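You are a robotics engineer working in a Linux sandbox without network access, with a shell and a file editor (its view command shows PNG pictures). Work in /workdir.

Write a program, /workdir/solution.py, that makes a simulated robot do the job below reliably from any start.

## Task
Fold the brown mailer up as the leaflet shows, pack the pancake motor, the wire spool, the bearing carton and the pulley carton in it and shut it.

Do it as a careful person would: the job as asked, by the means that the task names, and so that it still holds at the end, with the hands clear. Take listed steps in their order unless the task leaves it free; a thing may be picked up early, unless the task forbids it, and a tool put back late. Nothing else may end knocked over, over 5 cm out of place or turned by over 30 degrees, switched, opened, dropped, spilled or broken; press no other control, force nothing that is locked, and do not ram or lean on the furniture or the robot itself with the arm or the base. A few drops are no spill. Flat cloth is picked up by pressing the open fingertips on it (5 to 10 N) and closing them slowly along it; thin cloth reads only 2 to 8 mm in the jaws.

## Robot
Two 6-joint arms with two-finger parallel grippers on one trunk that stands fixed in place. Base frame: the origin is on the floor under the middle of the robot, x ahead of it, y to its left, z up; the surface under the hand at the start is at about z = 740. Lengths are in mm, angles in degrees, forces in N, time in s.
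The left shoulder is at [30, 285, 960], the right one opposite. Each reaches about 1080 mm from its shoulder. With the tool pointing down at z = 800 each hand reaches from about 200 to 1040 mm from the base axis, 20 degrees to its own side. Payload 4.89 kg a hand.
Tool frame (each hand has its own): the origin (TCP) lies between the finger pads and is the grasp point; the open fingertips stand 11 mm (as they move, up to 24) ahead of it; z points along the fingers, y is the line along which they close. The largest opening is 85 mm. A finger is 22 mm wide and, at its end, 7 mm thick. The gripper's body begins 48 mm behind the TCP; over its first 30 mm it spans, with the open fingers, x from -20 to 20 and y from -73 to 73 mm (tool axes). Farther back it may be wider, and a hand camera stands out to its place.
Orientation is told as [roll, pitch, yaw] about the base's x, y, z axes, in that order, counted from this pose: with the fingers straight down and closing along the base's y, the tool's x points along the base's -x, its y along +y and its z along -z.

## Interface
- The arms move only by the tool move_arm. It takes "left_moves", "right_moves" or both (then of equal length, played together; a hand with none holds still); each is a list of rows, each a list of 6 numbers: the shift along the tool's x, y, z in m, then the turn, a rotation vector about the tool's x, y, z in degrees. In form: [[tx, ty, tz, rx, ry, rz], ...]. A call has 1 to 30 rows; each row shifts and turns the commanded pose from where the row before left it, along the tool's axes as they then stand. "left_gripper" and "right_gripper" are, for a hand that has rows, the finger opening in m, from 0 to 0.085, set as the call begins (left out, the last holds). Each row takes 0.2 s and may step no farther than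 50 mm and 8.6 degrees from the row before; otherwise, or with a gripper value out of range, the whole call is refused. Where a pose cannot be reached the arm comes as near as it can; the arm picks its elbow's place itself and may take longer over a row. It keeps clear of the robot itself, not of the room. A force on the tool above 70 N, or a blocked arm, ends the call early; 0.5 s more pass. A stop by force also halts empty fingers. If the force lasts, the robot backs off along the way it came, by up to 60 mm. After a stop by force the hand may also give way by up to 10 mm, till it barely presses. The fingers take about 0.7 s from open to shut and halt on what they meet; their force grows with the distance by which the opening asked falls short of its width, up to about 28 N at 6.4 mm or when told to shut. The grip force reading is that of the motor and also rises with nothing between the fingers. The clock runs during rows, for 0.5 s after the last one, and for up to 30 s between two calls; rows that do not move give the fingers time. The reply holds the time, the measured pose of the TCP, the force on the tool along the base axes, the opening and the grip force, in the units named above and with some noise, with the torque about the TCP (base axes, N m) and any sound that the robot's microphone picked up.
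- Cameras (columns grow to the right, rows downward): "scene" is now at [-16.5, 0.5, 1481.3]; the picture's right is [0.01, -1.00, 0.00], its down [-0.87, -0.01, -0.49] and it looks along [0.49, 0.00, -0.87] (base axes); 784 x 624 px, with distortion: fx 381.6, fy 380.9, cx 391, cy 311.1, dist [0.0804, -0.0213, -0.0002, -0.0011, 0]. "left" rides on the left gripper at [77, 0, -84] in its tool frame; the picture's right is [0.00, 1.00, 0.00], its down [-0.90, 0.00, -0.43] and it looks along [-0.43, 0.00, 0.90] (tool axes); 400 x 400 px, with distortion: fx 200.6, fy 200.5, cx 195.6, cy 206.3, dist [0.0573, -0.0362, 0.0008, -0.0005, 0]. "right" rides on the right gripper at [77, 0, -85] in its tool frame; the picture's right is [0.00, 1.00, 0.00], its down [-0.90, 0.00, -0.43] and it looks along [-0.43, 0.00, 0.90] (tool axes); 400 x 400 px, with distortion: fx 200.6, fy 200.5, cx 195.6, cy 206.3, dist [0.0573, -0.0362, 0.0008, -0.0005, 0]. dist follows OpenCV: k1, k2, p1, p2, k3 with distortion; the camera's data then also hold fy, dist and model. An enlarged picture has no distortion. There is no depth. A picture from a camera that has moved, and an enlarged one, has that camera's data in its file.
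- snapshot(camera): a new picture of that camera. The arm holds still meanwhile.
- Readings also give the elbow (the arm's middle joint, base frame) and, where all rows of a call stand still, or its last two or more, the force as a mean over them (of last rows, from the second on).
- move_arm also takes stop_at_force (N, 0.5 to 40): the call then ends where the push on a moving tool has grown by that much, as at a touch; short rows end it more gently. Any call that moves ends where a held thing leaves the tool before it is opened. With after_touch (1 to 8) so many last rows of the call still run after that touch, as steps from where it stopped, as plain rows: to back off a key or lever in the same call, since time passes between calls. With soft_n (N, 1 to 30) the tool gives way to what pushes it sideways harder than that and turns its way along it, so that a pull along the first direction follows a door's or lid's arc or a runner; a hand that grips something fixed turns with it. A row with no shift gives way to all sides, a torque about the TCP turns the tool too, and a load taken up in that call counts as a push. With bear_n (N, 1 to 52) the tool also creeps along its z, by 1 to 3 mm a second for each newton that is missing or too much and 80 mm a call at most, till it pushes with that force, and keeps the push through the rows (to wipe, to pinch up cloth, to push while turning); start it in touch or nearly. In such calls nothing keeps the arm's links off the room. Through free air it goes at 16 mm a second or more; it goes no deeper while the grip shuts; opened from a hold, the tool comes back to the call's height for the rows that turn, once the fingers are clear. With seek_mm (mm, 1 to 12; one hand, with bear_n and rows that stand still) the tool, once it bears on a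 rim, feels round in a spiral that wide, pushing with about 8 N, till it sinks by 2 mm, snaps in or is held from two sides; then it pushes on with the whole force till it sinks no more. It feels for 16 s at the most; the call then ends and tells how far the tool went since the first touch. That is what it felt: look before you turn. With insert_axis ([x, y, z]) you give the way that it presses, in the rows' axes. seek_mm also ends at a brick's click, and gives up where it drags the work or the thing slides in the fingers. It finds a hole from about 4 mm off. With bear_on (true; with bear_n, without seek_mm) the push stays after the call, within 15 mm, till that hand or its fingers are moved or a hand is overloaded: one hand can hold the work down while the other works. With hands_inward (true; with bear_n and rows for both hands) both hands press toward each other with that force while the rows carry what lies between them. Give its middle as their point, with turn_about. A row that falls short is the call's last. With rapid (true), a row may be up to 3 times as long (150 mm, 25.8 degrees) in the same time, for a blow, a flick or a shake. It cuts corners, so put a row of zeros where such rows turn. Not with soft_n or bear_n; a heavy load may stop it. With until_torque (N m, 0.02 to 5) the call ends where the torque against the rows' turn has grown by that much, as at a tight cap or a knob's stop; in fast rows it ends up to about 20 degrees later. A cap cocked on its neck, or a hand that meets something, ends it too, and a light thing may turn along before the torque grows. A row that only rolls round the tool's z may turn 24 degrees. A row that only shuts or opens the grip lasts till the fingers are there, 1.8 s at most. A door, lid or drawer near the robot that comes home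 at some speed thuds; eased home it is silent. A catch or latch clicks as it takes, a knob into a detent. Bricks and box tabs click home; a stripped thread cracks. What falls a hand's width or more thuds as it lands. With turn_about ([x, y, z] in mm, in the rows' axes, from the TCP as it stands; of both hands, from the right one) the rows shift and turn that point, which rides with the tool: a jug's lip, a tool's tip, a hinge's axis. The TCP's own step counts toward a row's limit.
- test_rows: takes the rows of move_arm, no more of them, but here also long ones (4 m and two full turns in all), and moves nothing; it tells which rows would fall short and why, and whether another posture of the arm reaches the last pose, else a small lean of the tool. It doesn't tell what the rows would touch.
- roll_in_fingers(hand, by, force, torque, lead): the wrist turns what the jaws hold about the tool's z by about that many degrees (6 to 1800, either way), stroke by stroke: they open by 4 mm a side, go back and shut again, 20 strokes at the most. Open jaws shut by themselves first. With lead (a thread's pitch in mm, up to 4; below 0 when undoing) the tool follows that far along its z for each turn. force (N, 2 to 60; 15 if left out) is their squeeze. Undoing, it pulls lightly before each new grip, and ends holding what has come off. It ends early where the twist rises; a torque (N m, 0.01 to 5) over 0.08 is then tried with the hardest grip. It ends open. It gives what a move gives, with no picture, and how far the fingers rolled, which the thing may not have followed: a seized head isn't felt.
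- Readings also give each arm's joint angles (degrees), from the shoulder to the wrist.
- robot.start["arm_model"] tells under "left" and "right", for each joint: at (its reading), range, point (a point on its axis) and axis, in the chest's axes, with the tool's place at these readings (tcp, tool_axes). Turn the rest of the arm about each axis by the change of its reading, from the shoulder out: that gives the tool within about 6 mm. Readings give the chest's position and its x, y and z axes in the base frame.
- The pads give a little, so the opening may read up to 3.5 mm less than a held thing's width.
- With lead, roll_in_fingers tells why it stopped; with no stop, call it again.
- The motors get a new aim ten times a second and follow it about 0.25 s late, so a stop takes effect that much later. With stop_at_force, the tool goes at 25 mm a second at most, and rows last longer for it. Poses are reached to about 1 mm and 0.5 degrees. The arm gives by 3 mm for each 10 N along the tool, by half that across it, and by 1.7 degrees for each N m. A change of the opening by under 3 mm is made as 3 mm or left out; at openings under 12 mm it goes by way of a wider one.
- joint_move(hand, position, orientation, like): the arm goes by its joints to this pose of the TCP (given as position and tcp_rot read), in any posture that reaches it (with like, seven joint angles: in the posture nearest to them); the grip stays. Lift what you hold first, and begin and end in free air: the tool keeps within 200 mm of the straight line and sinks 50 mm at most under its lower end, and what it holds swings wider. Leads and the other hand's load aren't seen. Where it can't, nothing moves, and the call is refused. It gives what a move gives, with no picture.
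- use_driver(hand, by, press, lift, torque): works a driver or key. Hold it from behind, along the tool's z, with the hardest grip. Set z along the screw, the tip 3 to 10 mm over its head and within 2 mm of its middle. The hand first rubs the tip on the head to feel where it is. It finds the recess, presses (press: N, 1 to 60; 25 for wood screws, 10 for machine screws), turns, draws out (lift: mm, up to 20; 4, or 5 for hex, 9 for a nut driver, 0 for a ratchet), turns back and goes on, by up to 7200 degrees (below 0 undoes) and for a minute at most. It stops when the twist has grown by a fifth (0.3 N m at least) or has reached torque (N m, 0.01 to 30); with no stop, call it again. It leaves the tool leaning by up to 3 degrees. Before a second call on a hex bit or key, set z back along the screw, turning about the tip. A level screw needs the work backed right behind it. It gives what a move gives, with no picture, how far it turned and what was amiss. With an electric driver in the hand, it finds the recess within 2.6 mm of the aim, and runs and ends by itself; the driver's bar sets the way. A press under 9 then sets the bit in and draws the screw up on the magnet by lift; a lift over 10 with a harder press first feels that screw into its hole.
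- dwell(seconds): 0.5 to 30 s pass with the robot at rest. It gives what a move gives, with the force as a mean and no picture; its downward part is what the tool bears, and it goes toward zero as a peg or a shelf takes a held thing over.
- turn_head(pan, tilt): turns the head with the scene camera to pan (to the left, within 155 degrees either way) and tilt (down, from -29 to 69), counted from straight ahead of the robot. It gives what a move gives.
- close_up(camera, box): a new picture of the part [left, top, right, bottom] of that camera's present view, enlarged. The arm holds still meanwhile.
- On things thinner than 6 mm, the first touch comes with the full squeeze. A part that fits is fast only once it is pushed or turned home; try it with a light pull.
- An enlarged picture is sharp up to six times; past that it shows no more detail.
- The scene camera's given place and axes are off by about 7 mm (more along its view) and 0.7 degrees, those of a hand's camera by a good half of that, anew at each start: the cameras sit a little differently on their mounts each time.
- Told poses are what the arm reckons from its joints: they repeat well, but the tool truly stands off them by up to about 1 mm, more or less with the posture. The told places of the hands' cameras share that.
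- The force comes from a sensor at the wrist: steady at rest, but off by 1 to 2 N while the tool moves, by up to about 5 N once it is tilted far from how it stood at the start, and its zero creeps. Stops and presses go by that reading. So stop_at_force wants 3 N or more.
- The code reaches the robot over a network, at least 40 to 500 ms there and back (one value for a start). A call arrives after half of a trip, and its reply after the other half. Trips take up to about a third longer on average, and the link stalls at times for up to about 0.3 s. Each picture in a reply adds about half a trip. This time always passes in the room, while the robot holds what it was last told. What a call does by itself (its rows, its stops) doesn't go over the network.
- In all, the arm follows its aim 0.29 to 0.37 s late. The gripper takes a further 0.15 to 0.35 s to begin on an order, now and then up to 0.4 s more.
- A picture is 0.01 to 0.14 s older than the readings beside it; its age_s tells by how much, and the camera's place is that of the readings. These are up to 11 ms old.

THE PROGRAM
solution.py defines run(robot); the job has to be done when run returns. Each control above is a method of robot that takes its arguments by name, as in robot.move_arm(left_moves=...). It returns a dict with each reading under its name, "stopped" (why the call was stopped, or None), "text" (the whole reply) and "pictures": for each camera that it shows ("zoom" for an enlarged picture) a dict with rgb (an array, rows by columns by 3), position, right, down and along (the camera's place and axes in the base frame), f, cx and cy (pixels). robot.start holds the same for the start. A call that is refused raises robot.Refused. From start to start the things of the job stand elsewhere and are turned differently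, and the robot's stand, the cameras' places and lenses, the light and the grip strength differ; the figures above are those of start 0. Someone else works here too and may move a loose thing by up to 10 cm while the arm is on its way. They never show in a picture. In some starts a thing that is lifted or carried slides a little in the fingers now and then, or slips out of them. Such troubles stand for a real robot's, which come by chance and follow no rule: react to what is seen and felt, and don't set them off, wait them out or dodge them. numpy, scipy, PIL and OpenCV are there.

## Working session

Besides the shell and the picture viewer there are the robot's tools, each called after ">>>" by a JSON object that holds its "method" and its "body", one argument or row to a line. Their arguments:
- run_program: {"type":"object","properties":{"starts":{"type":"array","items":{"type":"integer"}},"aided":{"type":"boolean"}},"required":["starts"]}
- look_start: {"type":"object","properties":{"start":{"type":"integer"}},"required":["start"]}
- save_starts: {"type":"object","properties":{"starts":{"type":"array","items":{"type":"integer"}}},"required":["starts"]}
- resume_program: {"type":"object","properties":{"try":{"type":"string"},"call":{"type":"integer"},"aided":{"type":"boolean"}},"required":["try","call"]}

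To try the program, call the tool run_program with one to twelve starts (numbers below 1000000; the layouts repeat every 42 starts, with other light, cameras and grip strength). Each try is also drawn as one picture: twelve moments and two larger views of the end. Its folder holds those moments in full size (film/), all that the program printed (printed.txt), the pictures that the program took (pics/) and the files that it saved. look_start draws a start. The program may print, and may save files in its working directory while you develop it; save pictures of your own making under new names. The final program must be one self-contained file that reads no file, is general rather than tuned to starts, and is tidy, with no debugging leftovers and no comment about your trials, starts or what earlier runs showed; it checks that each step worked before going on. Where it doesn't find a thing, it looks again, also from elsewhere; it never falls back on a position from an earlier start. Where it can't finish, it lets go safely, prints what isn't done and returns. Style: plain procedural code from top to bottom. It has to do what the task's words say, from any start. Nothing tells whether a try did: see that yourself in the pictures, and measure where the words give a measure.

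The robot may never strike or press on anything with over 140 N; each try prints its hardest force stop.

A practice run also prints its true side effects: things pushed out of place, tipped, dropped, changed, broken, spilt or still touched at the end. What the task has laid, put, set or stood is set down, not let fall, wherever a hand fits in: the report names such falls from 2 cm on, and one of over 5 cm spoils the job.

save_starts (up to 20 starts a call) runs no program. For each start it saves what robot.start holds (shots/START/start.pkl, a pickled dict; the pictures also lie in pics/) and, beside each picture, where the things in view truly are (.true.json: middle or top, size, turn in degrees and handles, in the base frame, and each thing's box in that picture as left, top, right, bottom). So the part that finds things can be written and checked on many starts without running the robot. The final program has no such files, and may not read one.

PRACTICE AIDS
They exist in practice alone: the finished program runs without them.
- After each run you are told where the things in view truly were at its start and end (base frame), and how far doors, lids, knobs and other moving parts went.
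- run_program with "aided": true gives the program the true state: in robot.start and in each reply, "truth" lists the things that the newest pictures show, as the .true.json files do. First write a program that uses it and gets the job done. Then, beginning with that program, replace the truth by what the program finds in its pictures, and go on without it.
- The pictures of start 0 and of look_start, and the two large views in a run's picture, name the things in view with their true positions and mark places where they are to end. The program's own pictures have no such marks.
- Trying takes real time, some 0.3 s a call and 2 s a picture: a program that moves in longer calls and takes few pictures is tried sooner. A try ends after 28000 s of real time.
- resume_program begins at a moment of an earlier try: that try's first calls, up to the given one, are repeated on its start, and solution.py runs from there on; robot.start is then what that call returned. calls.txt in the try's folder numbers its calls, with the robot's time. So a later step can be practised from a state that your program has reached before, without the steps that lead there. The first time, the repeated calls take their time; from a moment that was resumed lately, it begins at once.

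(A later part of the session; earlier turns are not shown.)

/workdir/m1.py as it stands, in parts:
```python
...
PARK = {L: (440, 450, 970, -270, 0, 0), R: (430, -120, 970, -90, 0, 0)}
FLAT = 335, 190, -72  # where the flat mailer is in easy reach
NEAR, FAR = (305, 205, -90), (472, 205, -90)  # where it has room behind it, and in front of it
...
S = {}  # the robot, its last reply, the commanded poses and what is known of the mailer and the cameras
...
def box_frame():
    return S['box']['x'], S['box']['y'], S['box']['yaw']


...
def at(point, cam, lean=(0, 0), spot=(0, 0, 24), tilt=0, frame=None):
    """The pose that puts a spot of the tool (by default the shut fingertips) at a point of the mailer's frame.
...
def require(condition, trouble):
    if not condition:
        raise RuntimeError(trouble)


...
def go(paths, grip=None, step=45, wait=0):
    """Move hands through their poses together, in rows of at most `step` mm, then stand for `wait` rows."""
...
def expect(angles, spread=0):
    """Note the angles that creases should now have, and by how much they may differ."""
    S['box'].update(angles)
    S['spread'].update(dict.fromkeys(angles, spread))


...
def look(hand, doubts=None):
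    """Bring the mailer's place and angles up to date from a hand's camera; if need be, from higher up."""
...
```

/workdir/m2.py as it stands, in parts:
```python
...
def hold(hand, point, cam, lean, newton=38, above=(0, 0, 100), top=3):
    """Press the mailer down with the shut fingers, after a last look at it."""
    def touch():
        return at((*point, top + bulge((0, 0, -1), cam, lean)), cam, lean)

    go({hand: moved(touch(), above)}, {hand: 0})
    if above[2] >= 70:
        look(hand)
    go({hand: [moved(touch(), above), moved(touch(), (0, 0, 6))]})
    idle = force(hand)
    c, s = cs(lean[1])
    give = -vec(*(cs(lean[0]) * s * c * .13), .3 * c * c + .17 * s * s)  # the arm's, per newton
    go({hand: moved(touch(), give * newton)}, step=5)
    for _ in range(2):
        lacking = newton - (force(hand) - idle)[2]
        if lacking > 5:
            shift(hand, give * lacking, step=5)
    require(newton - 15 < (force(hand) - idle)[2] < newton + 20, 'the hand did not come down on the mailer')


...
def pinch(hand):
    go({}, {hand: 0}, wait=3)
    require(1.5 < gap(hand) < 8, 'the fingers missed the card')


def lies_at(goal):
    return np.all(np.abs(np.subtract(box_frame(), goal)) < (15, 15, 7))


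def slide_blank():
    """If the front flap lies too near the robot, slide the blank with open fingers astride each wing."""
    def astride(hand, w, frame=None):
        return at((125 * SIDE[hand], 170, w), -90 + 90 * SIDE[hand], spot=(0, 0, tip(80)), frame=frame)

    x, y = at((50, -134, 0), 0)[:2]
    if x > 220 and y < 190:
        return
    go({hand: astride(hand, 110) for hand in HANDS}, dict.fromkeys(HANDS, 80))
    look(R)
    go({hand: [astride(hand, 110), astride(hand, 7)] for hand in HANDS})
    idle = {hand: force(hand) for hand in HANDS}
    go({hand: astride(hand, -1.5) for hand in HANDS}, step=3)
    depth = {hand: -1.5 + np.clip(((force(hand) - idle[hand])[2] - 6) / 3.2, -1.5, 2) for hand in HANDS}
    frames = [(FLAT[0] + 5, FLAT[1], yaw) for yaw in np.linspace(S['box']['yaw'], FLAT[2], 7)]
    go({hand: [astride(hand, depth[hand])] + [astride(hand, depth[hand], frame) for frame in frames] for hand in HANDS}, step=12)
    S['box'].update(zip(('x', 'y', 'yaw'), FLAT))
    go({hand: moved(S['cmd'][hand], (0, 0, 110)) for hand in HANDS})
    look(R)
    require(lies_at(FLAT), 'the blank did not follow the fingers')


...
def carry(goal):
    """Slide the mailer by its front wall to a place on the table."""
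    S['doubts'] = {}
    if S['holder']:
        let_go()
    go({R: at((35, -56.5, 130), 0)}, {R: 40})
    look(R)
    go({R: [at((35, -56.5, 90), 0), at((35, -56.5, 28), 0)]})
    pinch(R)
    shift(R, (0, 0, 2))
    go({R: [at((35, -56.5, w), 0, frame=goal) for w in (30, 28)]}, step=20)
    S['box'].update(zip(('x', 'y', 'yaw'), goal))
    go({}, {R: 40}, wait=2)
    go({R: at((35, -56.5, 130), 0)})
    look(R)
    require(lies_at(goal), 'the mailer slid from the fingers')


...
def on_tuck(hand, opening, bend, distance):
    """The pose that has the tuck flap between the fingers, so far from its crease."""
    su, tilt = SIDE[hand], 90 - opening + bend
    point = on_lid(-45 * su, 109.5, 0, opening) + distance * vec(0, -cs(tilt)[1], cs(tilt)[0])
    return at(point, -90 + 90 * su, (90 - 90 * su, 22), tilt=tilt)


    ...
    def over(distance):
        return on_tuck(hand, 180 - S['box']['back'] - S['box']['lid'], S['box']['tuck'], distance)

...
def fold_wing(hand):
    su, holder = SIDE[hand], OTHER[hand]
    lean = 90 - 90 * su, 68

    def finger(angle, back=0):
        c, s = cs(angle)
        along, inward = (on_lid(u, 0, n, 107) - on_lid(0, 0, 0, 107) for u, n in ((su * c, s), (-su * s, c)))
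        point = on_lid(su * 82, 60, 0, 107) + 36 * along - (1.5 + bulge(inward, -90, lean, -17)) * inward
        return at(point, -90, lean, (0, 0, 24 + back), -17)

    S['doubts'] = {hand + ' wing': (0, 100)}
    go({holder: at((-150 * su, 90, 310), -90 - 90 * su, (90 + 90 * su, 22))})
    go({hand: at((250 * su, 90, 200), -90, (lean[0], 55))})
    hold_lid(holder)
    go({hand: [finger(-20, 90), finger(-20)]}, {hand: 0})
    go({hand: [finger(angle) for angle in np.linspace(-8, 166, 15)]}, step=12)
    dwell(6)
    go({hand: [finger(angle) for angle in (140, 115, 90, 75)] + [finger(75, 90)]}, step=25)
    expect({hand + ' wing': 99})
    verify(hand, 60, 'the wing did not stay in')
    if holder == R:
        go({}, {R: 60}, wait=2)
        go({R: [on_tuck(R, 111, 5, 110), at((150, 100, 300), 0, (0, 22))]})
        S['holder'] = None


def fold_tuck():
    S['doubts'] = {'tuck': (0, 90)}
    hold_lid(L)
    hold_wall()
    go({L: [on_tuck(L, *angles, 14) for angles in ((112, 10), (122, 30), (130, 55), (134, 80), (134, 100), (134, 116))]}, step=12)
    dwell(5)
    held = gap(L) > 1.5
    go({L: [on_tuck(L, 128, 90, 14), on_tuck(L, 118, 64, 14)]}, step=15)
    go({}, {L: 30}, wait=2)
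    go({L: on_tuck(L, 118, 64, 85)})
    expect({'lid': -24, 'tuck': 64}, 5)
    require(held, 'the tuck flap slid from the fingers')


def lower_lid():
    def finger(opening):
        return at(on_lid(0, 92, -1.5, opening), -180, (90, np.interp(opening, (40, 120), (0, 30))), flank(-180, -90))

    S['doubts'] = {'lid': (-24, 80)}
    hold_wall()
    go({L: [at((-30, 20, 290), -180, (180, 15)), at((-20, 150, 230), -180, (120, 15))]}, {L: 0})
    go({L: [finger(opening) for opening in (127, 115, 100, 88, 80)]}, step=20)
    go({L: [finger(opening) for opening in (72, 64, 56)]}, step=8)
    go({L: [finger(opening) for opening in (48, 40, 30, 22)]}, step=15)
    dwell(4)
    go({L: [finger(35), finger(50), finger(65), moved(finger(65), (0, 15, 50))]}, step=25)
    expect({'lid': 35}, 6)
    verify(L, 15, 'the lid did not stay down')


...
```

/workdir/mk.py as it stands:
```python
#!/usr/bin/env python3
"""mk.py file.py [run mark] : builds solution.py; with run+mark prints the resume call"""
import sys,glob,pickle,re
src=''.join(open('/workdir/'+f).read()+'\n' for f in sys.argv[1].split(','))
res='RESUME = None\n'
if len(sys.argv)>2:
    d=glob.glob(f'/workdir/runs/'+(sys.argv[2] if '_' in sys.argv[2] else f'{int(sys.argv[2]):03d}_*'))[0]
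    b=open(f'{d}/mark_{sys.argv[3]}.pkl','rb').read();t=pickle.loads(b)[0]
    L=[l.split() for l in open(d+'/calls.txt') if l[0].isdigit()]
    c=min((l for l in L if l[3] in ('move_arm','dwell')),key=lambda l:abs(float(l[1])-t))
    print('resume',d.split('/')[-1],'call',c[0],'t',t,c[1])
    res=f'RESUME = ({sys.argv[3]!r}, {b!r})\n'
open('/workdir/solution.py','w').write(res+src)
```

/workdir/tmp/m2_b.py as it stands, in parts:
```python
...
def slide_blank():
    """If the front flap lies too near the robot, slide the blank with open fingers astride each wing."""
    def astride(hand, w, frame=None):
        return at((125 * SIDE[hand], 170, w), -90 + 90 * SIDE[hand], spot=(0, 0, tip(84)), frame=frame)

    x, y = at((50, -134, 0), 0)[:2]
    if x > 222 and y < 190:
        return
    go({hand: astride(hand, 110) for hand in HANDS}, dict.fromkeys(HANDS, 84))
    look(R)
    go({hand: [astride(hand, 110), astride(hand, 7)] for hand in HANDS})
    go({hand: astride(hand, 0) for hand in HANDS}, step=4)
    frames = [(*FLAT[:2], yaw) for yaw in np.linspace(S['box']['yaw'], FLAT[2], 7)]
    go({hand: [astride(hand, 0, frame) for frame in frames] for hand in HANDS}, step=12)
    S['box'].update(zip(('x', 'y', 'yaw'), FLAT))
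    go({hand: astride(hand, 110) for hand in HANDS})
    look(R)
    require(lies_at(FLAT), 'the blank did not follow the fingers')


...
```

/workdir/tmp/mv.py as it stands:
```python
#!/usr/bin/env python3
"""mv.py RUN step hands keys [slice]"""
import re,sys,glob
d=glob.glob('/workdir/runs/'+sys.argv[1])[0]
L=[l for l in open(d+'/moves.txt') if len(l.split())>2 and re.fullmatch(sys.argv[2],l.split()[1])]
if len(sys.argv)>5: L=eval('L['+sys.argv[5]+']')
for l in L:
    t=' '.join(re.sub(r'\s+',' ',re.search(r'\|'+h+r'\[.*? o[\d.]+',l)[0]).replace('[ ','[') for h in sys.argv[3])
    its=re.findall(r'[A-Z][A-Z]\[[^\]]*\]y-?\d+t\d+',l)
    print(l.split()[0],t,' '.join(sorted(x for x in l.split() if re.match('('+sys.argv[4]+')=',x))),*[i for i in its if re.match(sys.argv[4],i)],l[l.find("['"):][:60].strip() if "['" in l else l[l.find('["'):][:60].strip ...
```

```bash
cd /workdir && for n in 14 19 2; do cat runs/038_start$n/log.txt | cut -c1-150; python3 tmp/mv.py 038_start$n 'slide' lr 'XX' ; done
```

```text
== find 0
  fix [ 1.3  1.3 -0.   0.  -0.3  0.2] [-0.5  2.7  2.1  0.1 -0.3  0. ]
== slide 27
  look#8 q0.90 d[-0.2 -0.5 -0. ] err[ 0.6  0.3 -0.3]
  !! 39.2 ['stopped in row 3 (right hand): the held thing left the tool; the commanded pose is now the measured one']
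  look#9 q0.90 d[ 4.7  2.8 -1.8] err[ 0.7 -0.2  0.2]
29.0 |l[-124.2 169.3 110. ] F[-0.1 0.6 0.6] o80.5 |r[125.1 170.4 110.1] F[-0.4 -0.5 0.8] o80.5  
30.8 |l[-124.6 169.5 8.3] F[-0.4 0.4 -0.2] o80.5 |r[124.6 169.8 8. ] F[0.2 0.8 1. ] o80.5  
32.2 |l[-124.5 169.9 0.1] F[0.3 0.2 1.2] o80.5 |r[124.9 169.8 -0.2] F[0.7 -0.1 2.4] o80.5  
38.0 |l[-273.6 128. -0.1] F[2.3 2.9 5.6] o80.9 |r[-51.4 238.5 -0.1] F[1.4 0. 9.7] o77.9  
39.2 |l[-123.2 174. 81.4] F[-0.1 0.3 -0.3] o80.5 |r[125.6 174.8 81.1] F[-0.3 -0.1 1. ] o79.9  ['stopped in row 3 (right hand): the held thing left the too
40.2 |l[-123. 175.1 106.9] F[-0.1 0.3 0. ] o80.5 |r[126.7 174.4 107.1] F[-0.4 0.5 0.7] o79.9  
== find 0
  fix [ 1.7  2.   4.7  0.1 -0.3 -0. ] [ 2.   4.4  0.3  0.4 -0.4 -0.4]
== slide 27
  look#8 q0.90 d[ 0.6  0.3 -0.1] err[ 1.3  0.8 -0.6]
  look#9 q0.89 d[ 6.1  3.2 -2.6] err[ 1.1  1.2 -0.6]
30.3 |l[-124.4 170. 110.3] F[-0.3 -0.3 -0.6] o80.5 |r[125. 170.1 110.5] F[-0.3 -0.5 0.8] o80.5  
32.4 |l[-124.5 169.7 8. ] F[-0.4 0.1 0.5] o80.5 |r[125. 170. 7.6] F[-0.1 -0.2 1.3] o79.9  
33.9 |l[-124.5 169.7 -0.4] F[0.2 0.4 -0.2] o80.5 |r[125.4 169.5 -0.3] F[0.7 -0.6 3.6] o80.5  
39.9 |l[-207. 20.4 -0.4] F[-0.1 1.6 3.4] o80.9 |r[-20.7 185.5 -0.1] F[1.2 0.4 5.8] o80.5  
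41.4 |l[-124. 174.6 108.1] F[0.4 0.1 -0.3] o80.5 |r[125.9 174.3 107.7] F[0. 1. 0.5] o79.9  
== find 0
  fix [-0.1 -1.1  4.3 -0.3 -0.2 -0.2] [  0.1  -2.8 -10.   -0.4   0.2   0. ]
== slide 24
  look#8 q0.88 d[ 0.6 -0.4 -0.1] err[ 0.5 -0.7 -0.1]
  look#9 q0.90 d[-5.  13.6 -4.5] err[-0.   0.6 -0.5]
26.1 |l[-124.7 169.1 111. ] F[-0. -0.2 0.1] o80.4 |r[125.4 170. 111. ] F[-0.2 -0.5 0.3] o80.4  
27.6 |l[-125.3 169.6 8.1] F[-0.1 0.5 0. ] o80.4 |r[125.1 170. 7.7] F[-0.1 -0.1 0.5] o80.0  
28.9 |l[-125.4 169.8 0. ] F[0.2 0.6 1.4] o80.4 |r[125.5 169.7 0. ] F[-0.1 -0. 0.9] o80.4  
33.3 |l[-188.2 72.8 0.1] F[0.6 1.4 5.1] o80.8 |r[13.8 220.3 -0.4] F[3.3 1.1 5.7] o81.3  
34.6 |l[-123.7 174.8 108.3] F[0.5 -0.2 -0.4] o80.0 |r[126.8 175.2 107.7] F[-0.4 -0.3 -0.3] o80.0  
```

```bash
cd /workdir && python3 - <<'E'
s=open('m1.py').read()
s=s.replace("FLAT = 335, 190, -72","FLAT = 342, 190, -70")
open('m1.py','w').write(s)
s=open('m2.py').read()
def rep(a,b):
    global s
    assert s.count(a)==1,(a,s.count(a))
    s=s.replace(a,b)
rep('''def lies_at(goal):
    return np.all(np.abs(np.subtract(box_frame(), goal)) < (15, 15, 7))


''','''def front_in_reach(margin):
    """Whether a finger gets in front of the front flap, with this margin to the robot's chest."""
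    x, y = at((50, -134, 0), 0)[:2]
    return x > 210 + margin and y < 200 - margin


''')
rep('''    x, y = at((50, -134, 0), 0)[:2]
    if x > 220 and y < 190:
        return
    go({hand: astride''','''    if front_in_reach(10):
        return
    go({hand: astride''')
rep("frames = [(FLAT[0] + 5, FLAT[1], yaw)","frames = [(*FLAT[:2], yaw)")
rep("require(lies_at(FLAT), 'the blank","require(front_in_reach(0), 'the blank")
rep("require(lies_at(goal), 'the mailer slid","require(np.all(np.abs(np.subtract(box_frame(), goal)) < (15, 15, 7)), 'the mailer slid")
rep('''    look(hand)
    go({hand: [over(70), over(14)]}, step=25)
    pinch(hand)
    go({hand: on_tuck(hand, 107, 2, 10)}, step=3)
    S['holder'] = hand, 'lid'
''','''    look(hand, {'lid': (-44, -16)})
    go({hand: [over(70), over(14)]}, step=25)
    pinch(hand)
    go({hand: [on_tuck(hand, opening, 4, 12) for opening in np.linspace(180 - S['box']['back'] - S['box']['lid'], 110, 3)]
        + [on_tuck(hand, 107, 2, 10)]}, step=8)
    expect({'lid': -17, 'tuck': 2}, 6)
    S['holder'] = hand, 'lid'
''')
rep('''        go({}, {R: 60}, wait=2)
        go({R: [on_tuck(R, 111, 5, 110), at((150, 100, 300), 0, (0, 22))]})
''','''        go({R: on_tuck(R, 118, 6, 14)}, step=10)
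        go({}, {R: 60}, wait=2)
        go({R: [on_tuck(R, 118, 6, 110), at((150, 100, 300), 0, (0, 22))]})
        expect({'lid': -30, 'tuck': 7}, 6)
''')
rep('''on_tuck(L, 128, 90, 14), on_tuck(L, 118, 64, 14)]''','''on_tuck(L, 130, 90, 14), on_tuck(L, 123, 64, 14)]''')
rep("go({L: on_tuck(L, 118, 64, 85)})","go({L: on_tuck(L, 123, 64, 85)})")
rep("expect({'lid': -24, 'tuck': 64}, 5)","expect({'lid': -32, 'tuck': 64}, 6)")
rep("S['doubts'] = {'lid': (-24, 80)}","S['doubts'] = {'lid': (-36, 80)}")
rep("at((-20, 150, 230), -180, (120, 15))]}, {L: 0})","at((-20, 170, 230), -180, (120, 15)), at((0, 165, 150), -180, (90, 25))]}, {L: 0})")
rep("for opening in (127, 115, 100, 88, 80)","for opening in (135, 115, 100, 88, 80)")
open('m2.py','w').write(s)
E
./mk.py m1.py,m2.py,dev.py && python3 mock.py 14 2>&1 | tail -40 | cut -c1-170; sed -n 80,140p mock.py
```

```text
   MOCK back 628 {'arms': (11, 'finger', 'finger', 5)}
   MOCK far 584 {'right body~lid': -14, 'right body~tuck': -31}
   MOCK earsL 662 {'left self': 37}
   MOCK earsL 663 {'left self': 44}
   MOCK earsR 662 {'right finger~right front ear': 2}
   MOCK sideR 707 {'arms': (10, 'body', 'finger', 10)}
   MOCK sideL 707 {'arms': (10, 'finger', 'body', 10)}
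   MOCK wingL 900 {'right finger~tuck': -1}
   MOCK tuck 909 {'left cam~tuck': -13, 'left cam~left wing': -18}
   MOCK tuck 912 {'left cam~left wing': -6}
   MOCK tuck 914 {'left finger~tuck': -1}
   MOCK shut 946 {'left body~tuck': 1}
   MOCK shut 948 {'left body~tuck': -4}
   MOCK shut 949 {'left finger~tuck': -15}
   MOCK shut 951 {'left body~tuck': -5}
   MOCK shut 953 {'left finger~lid': -11, 'left finger~tuck': -5}
The mailer is folded, packed and shut.
total time 582 calls 255
                    if i==0:s.cloud=G['placed'](G['S']['box'],CLOUD[0],CLOUD[1])
                    if i==0 or not hasattr(s,'cloud'):s.cloud=G['placed'](G['S']['box'],CLOUD[0],CLOUD[1])
                    z=Z[(Z[:,4]>1)&((Z[:,4]<6)|fast)];D2=np.linalg.norm(z[:,None,:3]-s.cloud[None],axis=2)-z[:,3:4];a,b=np.unravel_index(D2.argmin(),D2.shape)
                    key=f"{h} {NAMES[int(z[a,4])]}~{list(G['PANELS'])[CLOUD[1][b]]}"
                    if D2.min()<2:bad[key]=min(bad.get(key,9),round(D2.min()))
        if near[0]<20:bad['arms']=near
        s.t+=rows*.2+.8
        if os.environ.get('Q'):print('  q',s.n,*[np.round(a.q) for a in s.arm.values()],near)
        if bad:print('   MOCK',G['S'].get('step'),[f.lineno for f in inspect.stack() if f.filename=='solution.py' and f.function not in ('go','shift','f')][0],bad)
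        return s.reply()
    def dwell(s,seconds):s.t+=seconds;return s.reply()
    def snapshot(s,camera):
        p=dict(s.start['pictures'][camera]); s.t+=.3
        if camera!='scene':
            t,R=s.cmd[camera]; p.update(position=t+R@[77,0,-84],right=R[:,1],down=R@[-.903,0,-.43],along=R@[-.43,0,.903],mat=np.zeros((400,400),bool))
            m=G['silhouette'](p,G['S']['box']); p['rgb']=np.where(m[...,None],[150,128,100],[120,150,138]).astype(np.uint8); del p['mat']
        return {'text':'','pictures':{camera:p},'truth':s.start['truth']}
G={}
import inspect
if __name__=='__main__':
    src=open('/workdir/solution.py').read();os.chdir('/workdir/tmp');g=G;exec(compile(src,'solution.py','exec'),g);g['RESUME']=None
    P,O=g['POINTS'],g['OWNERS'];mid=np.array([P[O==n].mean(0) for n in range(O.max()+1)])[O];CLOUD=np.r_[P[::2],(P+(mid-P)*.35)[::3],(P+(mid-P)*.7)[::5]],np.r_[O[::2],O[::3],O[::5]]
    lines=src.split('\n')
    def force(h):
        f=inspect.currentframe().f_back;l=lines[f.f_lineno-1];v=f.f_locals;n=f.f_code.co_name
        if l.strip().startswith('idle'):return np.zeros(3)
        if n=='hold':return np.array([0,0,v['newton']])
        if n=='lift':return 12*np.r_[g['cs'](v['out'])*g['cs'](v['angle'])[0],g['cs'](v['angle'])[1]]
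        if n=='meet_edge':return np.r_[v['newton']*g['cs'](v['out']),2]
        return np.zeros(3)
    g['force']=force;g['require']=lambda *a:0
    if not os.environ.get('V'):g['match']=lambda v,d:(1,g['S']['box'])
    def fi(name,*a,**k):
        t=[t for t in r.start['truth'] if t['name']==name][0];g['go']({'right':g['overhead']((390,-180),-180,250)},{'right':85});g['go']({'right':g['overhead'](t['centre'][:2],t['yaw']+g['ITEMS'][name][2],160)});return (*t['centre'][:2],t['yaw']),t['size'][:2],9
    g['find_item']=fi
    r=Robot(int(sys.argv[1]) if len(sys.argv)>1 else 0);g['run'](r);print('total time',round(r.t),'calls',r.n)
```

>>> {"method": "run_program", "body": {
  "starts": [14,2,7],
  "aided": true
}}

```text
start 14: the program ran to its end; ended at 690 s after 359 calls; force stops 1, the hardest at 73 N; side effects: none; picture: runs/039_start14/film.png
truly, at the start (base frame, mm): brown mailer middle [296.0, 108.0, 741.0], turned -98.0 degrees; pancake motor middle [406.0, -156.0, 764.0], turned -77.0 degrees; brown mailer inside top [300.0, 108.0, 743.0], turned -98.0 degrees; wire spool middle [423.0, -230.0, 758.0], turned -77.0 degrees; bearing carton middle [324.0, -175.0, 758.0], turned -77.0 degrees; pulley carton middle [341.0, -249.0, 759.0], turned -77.0 degrees; mailer leaflet middle [758.0, 194.0, 873.0], turned -100.0 degrees; brown mailer tuck flap middle [543.0, 72.0, 741.0], turned to -0.0 degrees (shut 90.0, open 0.0); brown mailer left lid wing middle [480.0, 186.0, 741.0], turned to 0.0 degrees (shut 90.0, open 0.0); brown mailer lid middle [464.0, 84.0, 741.0], turned to -0.0 degrees (shut 90.0, open 0.0); brown mailer right lid wing middle [450.0, -19.0, 741.0], turned to 0.0 degrees (shut 90.0, open 0.0); brown mailer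 left back ear middle [396.0, 210.0, 741.0], turned to 0.0 degrees (shut 90.0, open 0.0); brown mailer back wall middle [381.0, 96.0, 741.0], turned to -0.0 degrees (shut 90.0, open 0.0); brown mailer right back ear middle [363.0, -18.0, 741.0], turned to 0.0 degrees (shut 90.0, open 0.0); teal t-shirt middle [486.0, -746.0, 744.0], its own corners (two of the hem, then the upper outer ends) [[213.0, -989.0, 742.0], [213.0, -491.0, 742.0], [478.0, -398.0, 743.0], [580.0, -1113.0, 745.0]], the middle of its top edge [397.0, -774.0, 746.0], 70% lying open; spares board middle [374.0, -203.0, 744.0], turned -77.0 degrees
truly, at the end (base frame, mm): brown mailer middle [385.0, 173.0, 741.0], turned -90.0 degrees; spares board middle [374.0, -203.0, 744.0], turned -77.0 degrees; brown mailer left wall top middle [384.0, 263.0, 799.0], turned to 93.2 degrees (shut 90.0, open 0.0); brown mailer right wall top middle [385.0, 83.0, 799.0], turned to 92.2 degrees (shut 90.0, open 0.0); brown mailer left outer wall middle [384.0, 267.0, 771.0], turned to 89.5 degrees (shut 90.0, open 0.0); brown mailer left inner wall middle [384.0, 260.0, 771.0], turned to 86.1 degrees (shut 90.0, open 0.0); brown mailer right outer wall middle [385.0, 80.0, 771.0], turned to 89.5 degrees (shut 90.0, open 0.0); brown mailer right inner wall middle [385.0, 87.0, 771.0], turned to 87.0 degrees (shut 90.0, open 0.0); blue shop towel middle [520.0, 677.0, 754.0], its own corners [[543.0, 669.0, 741.0], [576.0, 736.0, 743.0], [553.0, 695.0, 761.0], [436.0, 594.0, 741.0]], 29% lying open; brown mailer lid middle [385.0, 173.0, 797.0], turned to 91.5 degrees (shut 90.0, open 0.0); brown mailer back wall middle [441.0, 174.0, 771.0], turned to 90.9 degrees (shut 90.0, open 0.0); brown mailer tuck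 flap middle [331.0, 173.0, 769.0], turned to 88.1 degrees (shut 90.0, open 0.0); brown mailer front wall middle [328.0, 173.0, 770.0], turned to 89.3 degrees (shut 90.0, open 0.0); mailer leaflet middle [758.0, 194.0, 873.0], turned -100.0 degrees
truly, parts that move: brown mailer tuck flap turns from 90 (shut) to 0 (open) degrees: -0 at the start, -10.8 to 115.8 on the way, 88.1 at the end; brown mailer left lid wing turns from 90 (shut) to 0 (open) degrees: 0 at the start, 0 to 172 on the way, 101.8 at the end; brown mailer lid turns from 90 (shut) to 0 (open) degrees: -0 at the start, -75.6 to 91.5 on the way, 91.5 at the end; brown mailer right lid wing turns from 90 (shut) to 0 (open) degrees: 0 at the start, 0 to 172 on the way, 101.6 at the end; brown mailer left back ear turns from 90 (shut) to 0 (open) degrees: 0 at the start, -78.8 to 151.9 on the way, 89.5 at the end; brown mailer back wall turns from 90 (shut) to 0 (open) degrees: -0 at the start, -0 to 162.1 on the way, 90.9 at the end; brown mailer right back ear turns from 90 (shut) to 0 (open) degrees: 0 at the start, -78.8 to 155.6 on the way, 90.9 at the end; brown mailer right outer wall turns from 90 (shut) to 0 (open) degrees: -0 at the start, -0 to 90.5 on the way, 89.5 at the end
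Trying to tuck the lid in: a hand met something.
The mailer is folded, packed and shut.

start 2: the program ran to its end; ended at 603 s after 338 calls; force stops 0; side effects: none; picture: runs/039_start2/film.png
truly, at the start (base frame, mm): brown mailer middle [334.0, 206.0, 741.0], turned -108.0 degrees; pancake motor middle [368.0, -141.0, 764.0], turned -64.0 degrees; brown mailer inside top [338.0, 205.0, 743.0], turned -108.0 degrees; wire spool middle [401.0, -210.0, 758.0], turned -64.0 degrees; bearing carton middle [293.0, -178.0, 758.0], turned -64.0 degrees; pulley carton middle [325.0, -246.0, 759.0], turned -64.0 degrees; mailer leaflet middle [787.0, 164.0, 873.0], turned -85.0 degrees; brown mailer tuck flap middle [572.0, 129.0, 741.0], turned to -0.0 degrees (shut 90.0, open 0.0); brown mailer left lid wing middle [528.0, 251.0, 741.0], turned to 0.0 degrees (shut 90.0, open 0.0); brown mailer lid middle [495.0, 153.0, 741.0], turned to -0.0 degrees (shut 90.0, open 0.0); brown mailer back wall middle [416.0, 179.0, 741.0], turned to -0.0 degrees (shut 90.0, open 0.0); brown mailer left back ear middle [450.0, 289.0, 741.0], turned to 0.0 degrees (shut 90.0, open 0.0); brown mailer right lid wing middle [464.0, 55.0, 741.0], turned to 0.0 degrees (shut 90.0, open 0.0); brown mailer right back ear middle [379.0, 71.0, 741.0], turned to 0.0 degrees (shut 90.0, open 0.0); brown mailer left outer wall middle [372.0, 322.0, 741.0], turned to -0.0 degrees (shut 90.0, open 0.0); brown mailer left wall top middle [382.0, 353.0, 741.0], turned to 0.0 degrees (shut 90.0, open 0.0)
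truly, at the end (base frame, mm): brown mailer middle [402.0, 173.0, 741.0], turned -91.0 degrees; spares board middle [347.0, -194.0, 744.0], turned -64.0 degrees; brown mailer left wall top middle [404.0, 263.0, 799.0], turned to 92.5 degrees (shut 90.0, open 0.0); brown mailer right wall top middle [400.0, 83.0, 799.0], turned to 91.5 degrees (shut 90.0, open 0.0); brown mailer left outer wall middle [404.0, 266.0, 771.0], turned to 89.5 degrees (shut 90.0, open 0.0); brown mailer left inner wall middle [403.0, 259.0, 771.0], turned to 86.8 degrees (shut 90.0, open 0.0); brown mailer left lid wing middle [404.0, 251.0, 776.0], turned to 101.4 degrees (shut 90.0, open 0.0); brown mailer right outer wall middle [400.0, 79.0, 771.0], turned to 89.5 degrees (shut 90.0, open 0.0); brown mailer right inner wall middle [400.0, 87.0, 771.0], turned to 87.8 degrees (shut 90.0, open 0.0); blue shop towel middle [520.0, 677.0, 754.0], its own corners [[543.0, 669.0, 741.0], [576.0, 736.0, 743.0], [553.0, 695.0, 761.0], [436.0, 594.0, 741.0]], 29% lying open; brown mailer lid middle [403.0, 173.0, 797.0], turned to 91.5 degrees (shut 90.0, open 0.0); brown mailer back wall middle [458.0, 172.0, 771.0], turned to 90.9 degrees (shut 90.0, open 0.0); brown mailer tuck flap middle [348.0, 174.0, 769.0], turned to 88.1 degrees (shut 90.0, open 0.0); brown mailer front wall middle [345.0, 174.0, 770.0], turned to 89.3 degrees (shut 90.0, open 0.0)
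truly, parts that move: brown mailer tuck flap turns from 90 (shut) to 0 (open) degrees: -0 at the start, -10.4 to 115.3 on the way, 88.1 at the end; brown mailer left lid wing turns from 90 (shut) to 0 (open) degrees: 0 at the start, 0 to 172 on the way, 101.4 at the end; brown mailer lid turns from 90 (shut) to 0 (open) degrees: -0 at the start, -74.3 to 91.5 on the way, 91.5 at the end; brown mailer back wall turns from 90 (shut) to 0 (open) degrees: -0 at the start, -0 to 162.1 on the way, 90.9 at the end; brown mailer left back ear turns from 90 (shut) to 0 (open) degrees: 0 at the start, -78.9 to 152 on the way, 89.5 at the end; brown mailer right lid wing turns from 90 (shut) to 0 (open) degrees: 0 at the start, 0 to 170.3 on the way, 100.4 at the end; brown mailer right back ear turns from 90 (shut) to 0 (open) degrees: 0 at the start, -78.9 to 150.2 on the way, 89.5 at the end; brown mailer left outer wall turns from 90 (shut) to 0 (open) degrees: -0 at the start, -0 to 90.4 on the way, 89.5 at the end
The mailer is folded, packed and shut.

start 7: the program ran to its end; ended at 787 s after 356 calls; force stops 0; side effects: none; picture: runs/039_start7/film.png
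truly, at the start (base frame, mm): brown mailer middle [385.0, 189.0, 741.0], turned -75.0 degrees; pancake motor middle [417.0, -171.0, 764.0], turned -125.0 degrees; brown mailer inside top [389.0, 190.0, 743.0], turned -75.0 degrees; wire spool middle [374.0, -234.0, 758.0], turned -125.0 degrees; bearing carton middle [348.0, -123.0, 758.0], turned -125.0 degrees; pulley carton middle [305.0, -186.0, 759.0], turned -125.0 degrees; brown mailer right lid wing middle [577.0, 134.0, 741.0], turned to 0.0 degrees (shut 90.0, open 0.0); brown mailer lid middle [549.0, 234.0, 741.0], turned to -0.0 degrees (shut 90.0, open 0.0); mailer leaflet middle [773.0, 155.0, 873.0], turned -88.0 degrees; brown mailer back wall middle [468.0, 212.0, 741.0], turned to -0.0 degrees (shut 90.0, open 0.0); brown mailer right back ear middle [497.0, 100.0, 741.0], turned to 0.0 degrees (shut 90.0, open 0.0); brown mailer tuck flap middle [626.0, 255.0, 741.0], turned to -0.0 degrees (shut 90.0, open 0.0); brown mailer right outer wall middle [417.0, 71.0, 741.0], turned to -0.0 degrees (shut 90.0, open 0.0); brown mailer left lid wing middle [522.0, 334.0, 741.0], turned to 0.0 degrees (shut 90.0, open 0.0); brown mailer right wall top middle [426.0, 40.0, 741.0], turned to 0.0 degrees (shut 90.0, open 0.0); brown mailer left back ear middle [436.0, 322.0, 741.0], turned to 0.0 degrees (shut 90.0, open 0.0)
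truly, at the end (base frame, mm): brown mailer middle [400.0, 171.0, 741.0], turned -90.0 degrees; spares board middle [361.0, -178.0, 744.0], turned -125.0 degrees; brown mailer left wall top middle [399.0, 262.0, 799.0], turned to 93.0 degrees (shut 90.0, open 0.0); brown mailer right wall top middle [400.0, 81.0, 799.0], turned to 92.3 degrees (shut 90.0, open 0.0); brown mailer left outer wall middle [399.0, 265.0, 771.0], turned to 89.5 degrees (shut 90.0, open 0.0); brown mailer left inner wall middle [399.0, 258.0, 771.0], turned to 86.3 degrees (shut 90.0, open 0.0); brown mailer right outer wall middle [400.0, 78.0, 771.0], turned to 89.5 degrees (shut 90.0, open 0.0); brown mailer right inner wall middle [400.0, 85.0, 771.0], turned to 87.0 degrees (shut 90.0, open 0.0); blue shop towel middle [520.0, 677.0, 754.0], its own corners [[543.0, 669.0, 741.0], [576.0, 736.0, 743.0], [553.0, 695.0, 761.0], [436.0, 594.0, 741.0]], 29% lying open; brown mailer lid middle [400.0, 171.0, 797.0], turned to 91.4 degrees (shut 90.0, open 0.0); brown mailer back wall middle [456.0, 172.0, 771.0], turned to 91.0 degrees (shut 90.0, open 0.0); brown mailer tuck flap middle [346.0, 171.0, 769.0], turned to 88.1 degrees (shut 90.0, open 0.0); brown mailer front wall middle [343.0, 171.0, 770.0], turned to 89.4 degrees (shut 90.0, open 0.0)
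truly, parts that move: brown mailer right lid wing turns from 90 (shut) to 0 (open) degrees: 0 at the start, 0 to 172 on the way, 101.5 at the end; brown mailer lid turns from 90 (shut) to 0 (open) degrees: -0 at the start, -73.4 to 91.5 on the way, 91.4 at the end; brown mailer back wall turns from 90 (shut) to 0 (open) degrees: -0 at the start, -0 to 162.2 on the way, 91 at the end; brown mailer right back ear turns from 90 (shut) to 0 (open) degrees: 0 at the start, -78.8 to 149.2 on the way, 89.5 at the end; brown mailer tuck flap turns from 90 (shut) to 0 (open) degrees: -0 at the start, -11.4 to 114.1 on the way, 88.1 at the end; brown mailer right outer wall turns from 90 (shut) to 0 (open) degrees: -0 at the start, -0 to 90.5 on the way, 89.5 at the end; brown mailer left lid wing turns from 90 (shut) to 0 (open) degrees: 0 at the start, -0.5 to 169.8 on the way, 100.2 at the end; brown mailer right wall top turns from 90 (shut) to 0 (open) degrees: 0 at the start, -0.1 to 98.9 on the way, 92.3 at the end
Trying to pack the wire spool: it does not lie at its place.
The mailer is folded, packed and shut.
```

```bash
cd /workdir && cp m1.py tmp/m1_c.py && cp m2.py tmp/m2_c.py && for n in 14 2 7; do echo "--- $n"; grep -E "FAIL|!!" runs/039_start$n/log.txt | cut -c1-150; sed -n '/== ws/,$p' runs/039_start$n/log.txt | sed 's/front=[^ ]* back=[^ ]*//' | cut -c1-130; done
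```

```text
--- 14
  !! 317.1 ['stopped in row 1 (right hand): the held thing left the tool; the commanded pose is now the measured one']
  !! 325.0 ['heard: click, click']
  !! 389.2 ['stopped in row 1 (left hand): the held thing left the tool; the commanded pose is now the measured one']
  !! 395.0 ['heard: click, click']
  !! 630.0 ['stopped in row 4 (left hand): the held thing left the tool; the commanded pose is now the measured one']
  !! 639.3 ['stopped in row 9 (left hand): the force on the tool passed its limit at 73 N (the readings are from after the stop); the commanded pose i
  FAIL a hand met something ['tuck_in:951', 'go:173']
== ws 424
  spot#31 [43.5 42.5]f9e[-0.7  0.7  0. ]
  spot#32 [44.3 43.7]f9e[0.8 0.2 0. ]
  look#33 q0.88 d[ 1.6  1.3 -0.1] err[0.7 2.4 0.1]  lid=-34 tuck=9
== bc 448
  spot#35 [49.7 33.4]f9e[ 1.   0.6 -0.6]
  spot#36 [48.3 31.8]f9e[ 1.2  1.  -0.7]
  look#37 q0.88 d[ 0.  -0.8 -0.1] err[0.7 1.6 0.1]  lid=-33 tuck=9
== pm 470
  spot#39 [43.3 42.3]f9e[-2.6 -0.6  0.3]
  spot#40 [40.7 40.6]f9e[-0.1  1.3 -0.1]
  look#41 q0.87 d[0.1 0.5 0.1] err[0.8 2.2 0.2]  lid=-34 tuck=9
== pc 493
  spot#43 [45. 27.]f9e[ -2.7   3.1 -12.8]
  spot#44 [43.1 28.6]f9e[ 0.2  1.5 -0.5]
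  look#45 q0.90 d[-0. -0. -0.] err[0.8 2.1 0.2]  lid=-34 tuck=9
== wingL 516
  look#47 q0.76 d[15.  -0.7  0. ] err[15.8  1.4  0.2]  lid=-35/-38 tuck=12/10
  look#48 q0.91 d[-26.9   1.1  -0.1] err[0.9 3.5 0.1]  lid=-32/-32 tuck=1/17 LW=99/102
== wingR 551
  look#49 q0.97 d[-11.9  -0.9  -0.1] err[2.1 1.6 0. ]  lid=-37/-36 tuck=15/14
  look#50 q0.93 d[-11.4   0.3  -0.3] err[ 1.7 -0.1 -0.3]  lid=-23/-25 tuck=3/9 RW=99/102
== tuck 582
  look#51 q0.95 d[-1.   0.2 -0.1] err[ 0.7  1.1 -0.4]  lid=-25/-26 tuck=3/9
== lid 604
  look#52 q0.99 d[ 2.8  1.2 -0.2] err[1.5 1.4 0.4]  lid=35/34 tuck=64/65
== shut 620
  !! 630.0 ['stopped in row 4 (left hand): the held thing left the tool; the commanded pose is now the measured one']
  !! 639.3 ['stopped in row 9 (left hand): the force on the tool passed its limit at 73 N (the readings are from after the stop); 
  FAIL a hand met something ['tuck_in:951', 'go:173']
== let 639
== see 644
  look#54 q0.98 d[-3.1  0.4  0.9] err[ 0.4 -0.2  0.3]  lid=72/79 tuck=87/98
== shut 652
  look#55 q0.95 d[ 0.5  0.6 -0.2] err[0.9 0.3 0.1]  lid=77/79 tuck=89/98
  look#56 q0.96 d[0.5 0.7 0.4] err[0.3 1.  0.4]  lid=89/92 tuck=88/88
== let 684
--- 2
  !! 291.9 ['stopped in row 3 (right hand): the held thing left the tool; the commanded pose is now the measured one']
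  !! 300.5 ['heard: click, click']
  !! 364.4 ['heard: click, click']
== ws 392
  spot#31 [44.2 42.5]f9e[-0.8  0.2  0. ]
  spot#32 [43.8 43.1]f9e[0.6 0.5 0. ]
  look#33 q0.88 d[ 0.  -1.1 -0.4] err[-1.5 -0.5 -0.6]  lid=-32 tuck=10
== bc 413
  spot#35 [49.9 33.6]f9e[-0.   0.7 -0.2]
  spot#36 [48.9 32. ]f9e[-0.1  1.1 -0.2]
  look#37 q0.85 d[0.1 0.7 0.1] err[-1.4  0.2 -0.5]  lid=-32 tuck=10
== pm 433
  spot#39 [42.8 42.4]f9e[-2.1 -1.8 -1. ]
  spot#40 [41.3 40.4]f9e[-1.  -0.5 -1.2]
  look#41 q0.85 d[0.1 0.  0. ] err[-1.4  0.2 -0.5]  lid=-32 tuck=10
== pc 455
  spot#43 [45.4 29.1]f9e[-0.4  1.6 -1.1]
  spot#44 [42.2 28.7]f9e[-0.9  0.3 -0.6]
  look#45 q0.84 d[0.1 0.2 0. ] err[-1.3  0.4 -0.4]  lid=-33 tuck=10
== wingL 477
  look#47 q0.93 d[-1.8  0.8  0.1] err[-3.1  1.2 -0.3]  lid=-35/-37 tuck=10/10
  look#48 q0.90 d[-8.4 -0.3 -0.2] err[-0.5 -0.1 -0.5]  lid=-23/-24 tuck=5/7 LW=99/102
== wingR 510
  look#49 q0.98 d[ 1.7 -1.7 -0.5] err[-1.8 -0.8  0. ]  lid=-34/-34 tuck=7/6
  look#50 q0.94 d[-8.9  3.3 -0.5] err[ 0.3  0.5 -0.4]  lid=-22/-24 tuck=4/8 RW=99/101
== tuck 538
  look#51 q0.96 d[-0.4  0.1 -0.2] err[-0.1  0.6 -0.7]  lid=-23/-24 tuck=4/8
== lid 559
  look#52 q0.99 d[ 0.6 -0.8  0.4] err[-0.5 -1.3 -0.2]  lid=36/35 tuck=63/65
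== shut 575
  look#53 q0.97 d[-1.2  0.8 -0.1] err[-1.7 -1.4 -0.4]  lid=88/92 tuck=88/88
== let 598
--- 7
  !! 350.9 ['stopped in row 3 (right hand): the held thing left the tool; the commanded pose is now the measured one']
  !! 363.1 ['heard: click, click']
  !! 441.2 ['heard: click, click']
  !! 495.0 ['stopped in row 3 (right hand): the held thing left the tool; the commanded pose is now the measured one']
  FAIL it does not lie at its place ['pack:841']
== ws 475
  spot#29 [44.9 43.6]f9e[-0.7  0.3  0. ]
  spot#30 [44.5 43.9]f9e[-0.2 -0.2  0. ]
  !! 495.0 ['stopped in row 3 (right hand): the held thing left the tool; the commanded pose is now the measured one']
  look#31 q0.89 d[-0.9 -0.7 -0.2] err[-1.6  0.5 -0.2]  lid=-34 tuck=9
  FAIL it does not lie at its place ['pack:841']
== let 509
== see 519
  look#34 q0.95 d[ 0.7 -0.6  0.4] err[-0.8 -0.1  0.1]  lid=-36/-37 tuck=9/10
== ws 528
  spot#35 [44.9 43.5]f9e[-0.4  0.   0. ]
  spot#36 [44.5 43.7]f9e[ 0.3 -0.6  0. ]
  look#37 q0.89 d[-0.8  0.8 -0.4] err[-1.7  0.6 -0.2]  lid=-34 tuck=9
== bc 553
  spot#39 [51.  34.3]f9e[-1.  -1.3  0.2]
  spot#40 [48.7 32.5]f9e[-0.2 -1.2  0.3]
  look#41 q0.89 d[ 0.2 -0.3  0.1] err[-1.5  0.4 -0.2]  lid=-34 tuck=9
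== pm 580
  spot#43 [43.1 42.8]f9e[-4.1 -0.3  1. ]
  spot#44 [41.2 40.5]f9e[-0.3  0.1  1. ]
  look#45 q0.88 d[-0.1  0.2 -0.1] err[-1.6  0.6 -0.3]  lid=-34 tuck=9
== pc 606
  spot#47 [42.5 28.8]f9e[-0.6 -0.6  1.5]
  spot#48 [42.4 29.2]f9e[-0.1  0.2  0.9]
  look#49 q0.89 d[ 0.  -0.   0.1] err[-1.5  0.6 -0.2]  lid=-34 tuck=9
== wingL 633
  look#51 q0.92 d[ 0.2 -0.2  0.4] err[-1.3  0.3  0.2]  lid=-34/-37 tuck=11/10
  look#52 q0.85 d[-10.3  -0.6  -0.1] err[-1.6  0.7  0.1]  lid=-23/-24 tuck=3/8 LW=99/100
== wingR 674
  look#53 q0.96 d[-0.  -1.4  0. ] err[-3.6 -0.7  0.2]  lid=-33/-34 tuck=6/6
  look#54 q0.94 d[-8.3  0.9 -0.1] err[ 0.2 -0.8  0. ]  lid=-21/-22 tuck=3/6 RW=99/102
== tuck 708
  look#55 q0.96 d[-0.5  1.3 -0.1] err[-0.3  0.5 -0.1]  lid=-22/-22 tuck=3/6
== lid 734
  look#56 q0.97 d[-0.6 -0.2  0.4] err[-1.9 -1.6  0.2]  lid=37/36 tuck=62/64
== shut 752
  look#57 q0.99 d[-0.4  0.8 -0.1] err[-2.3 -0.8  0.1]  lid=89/91 tuck=88/88
== let 780
```

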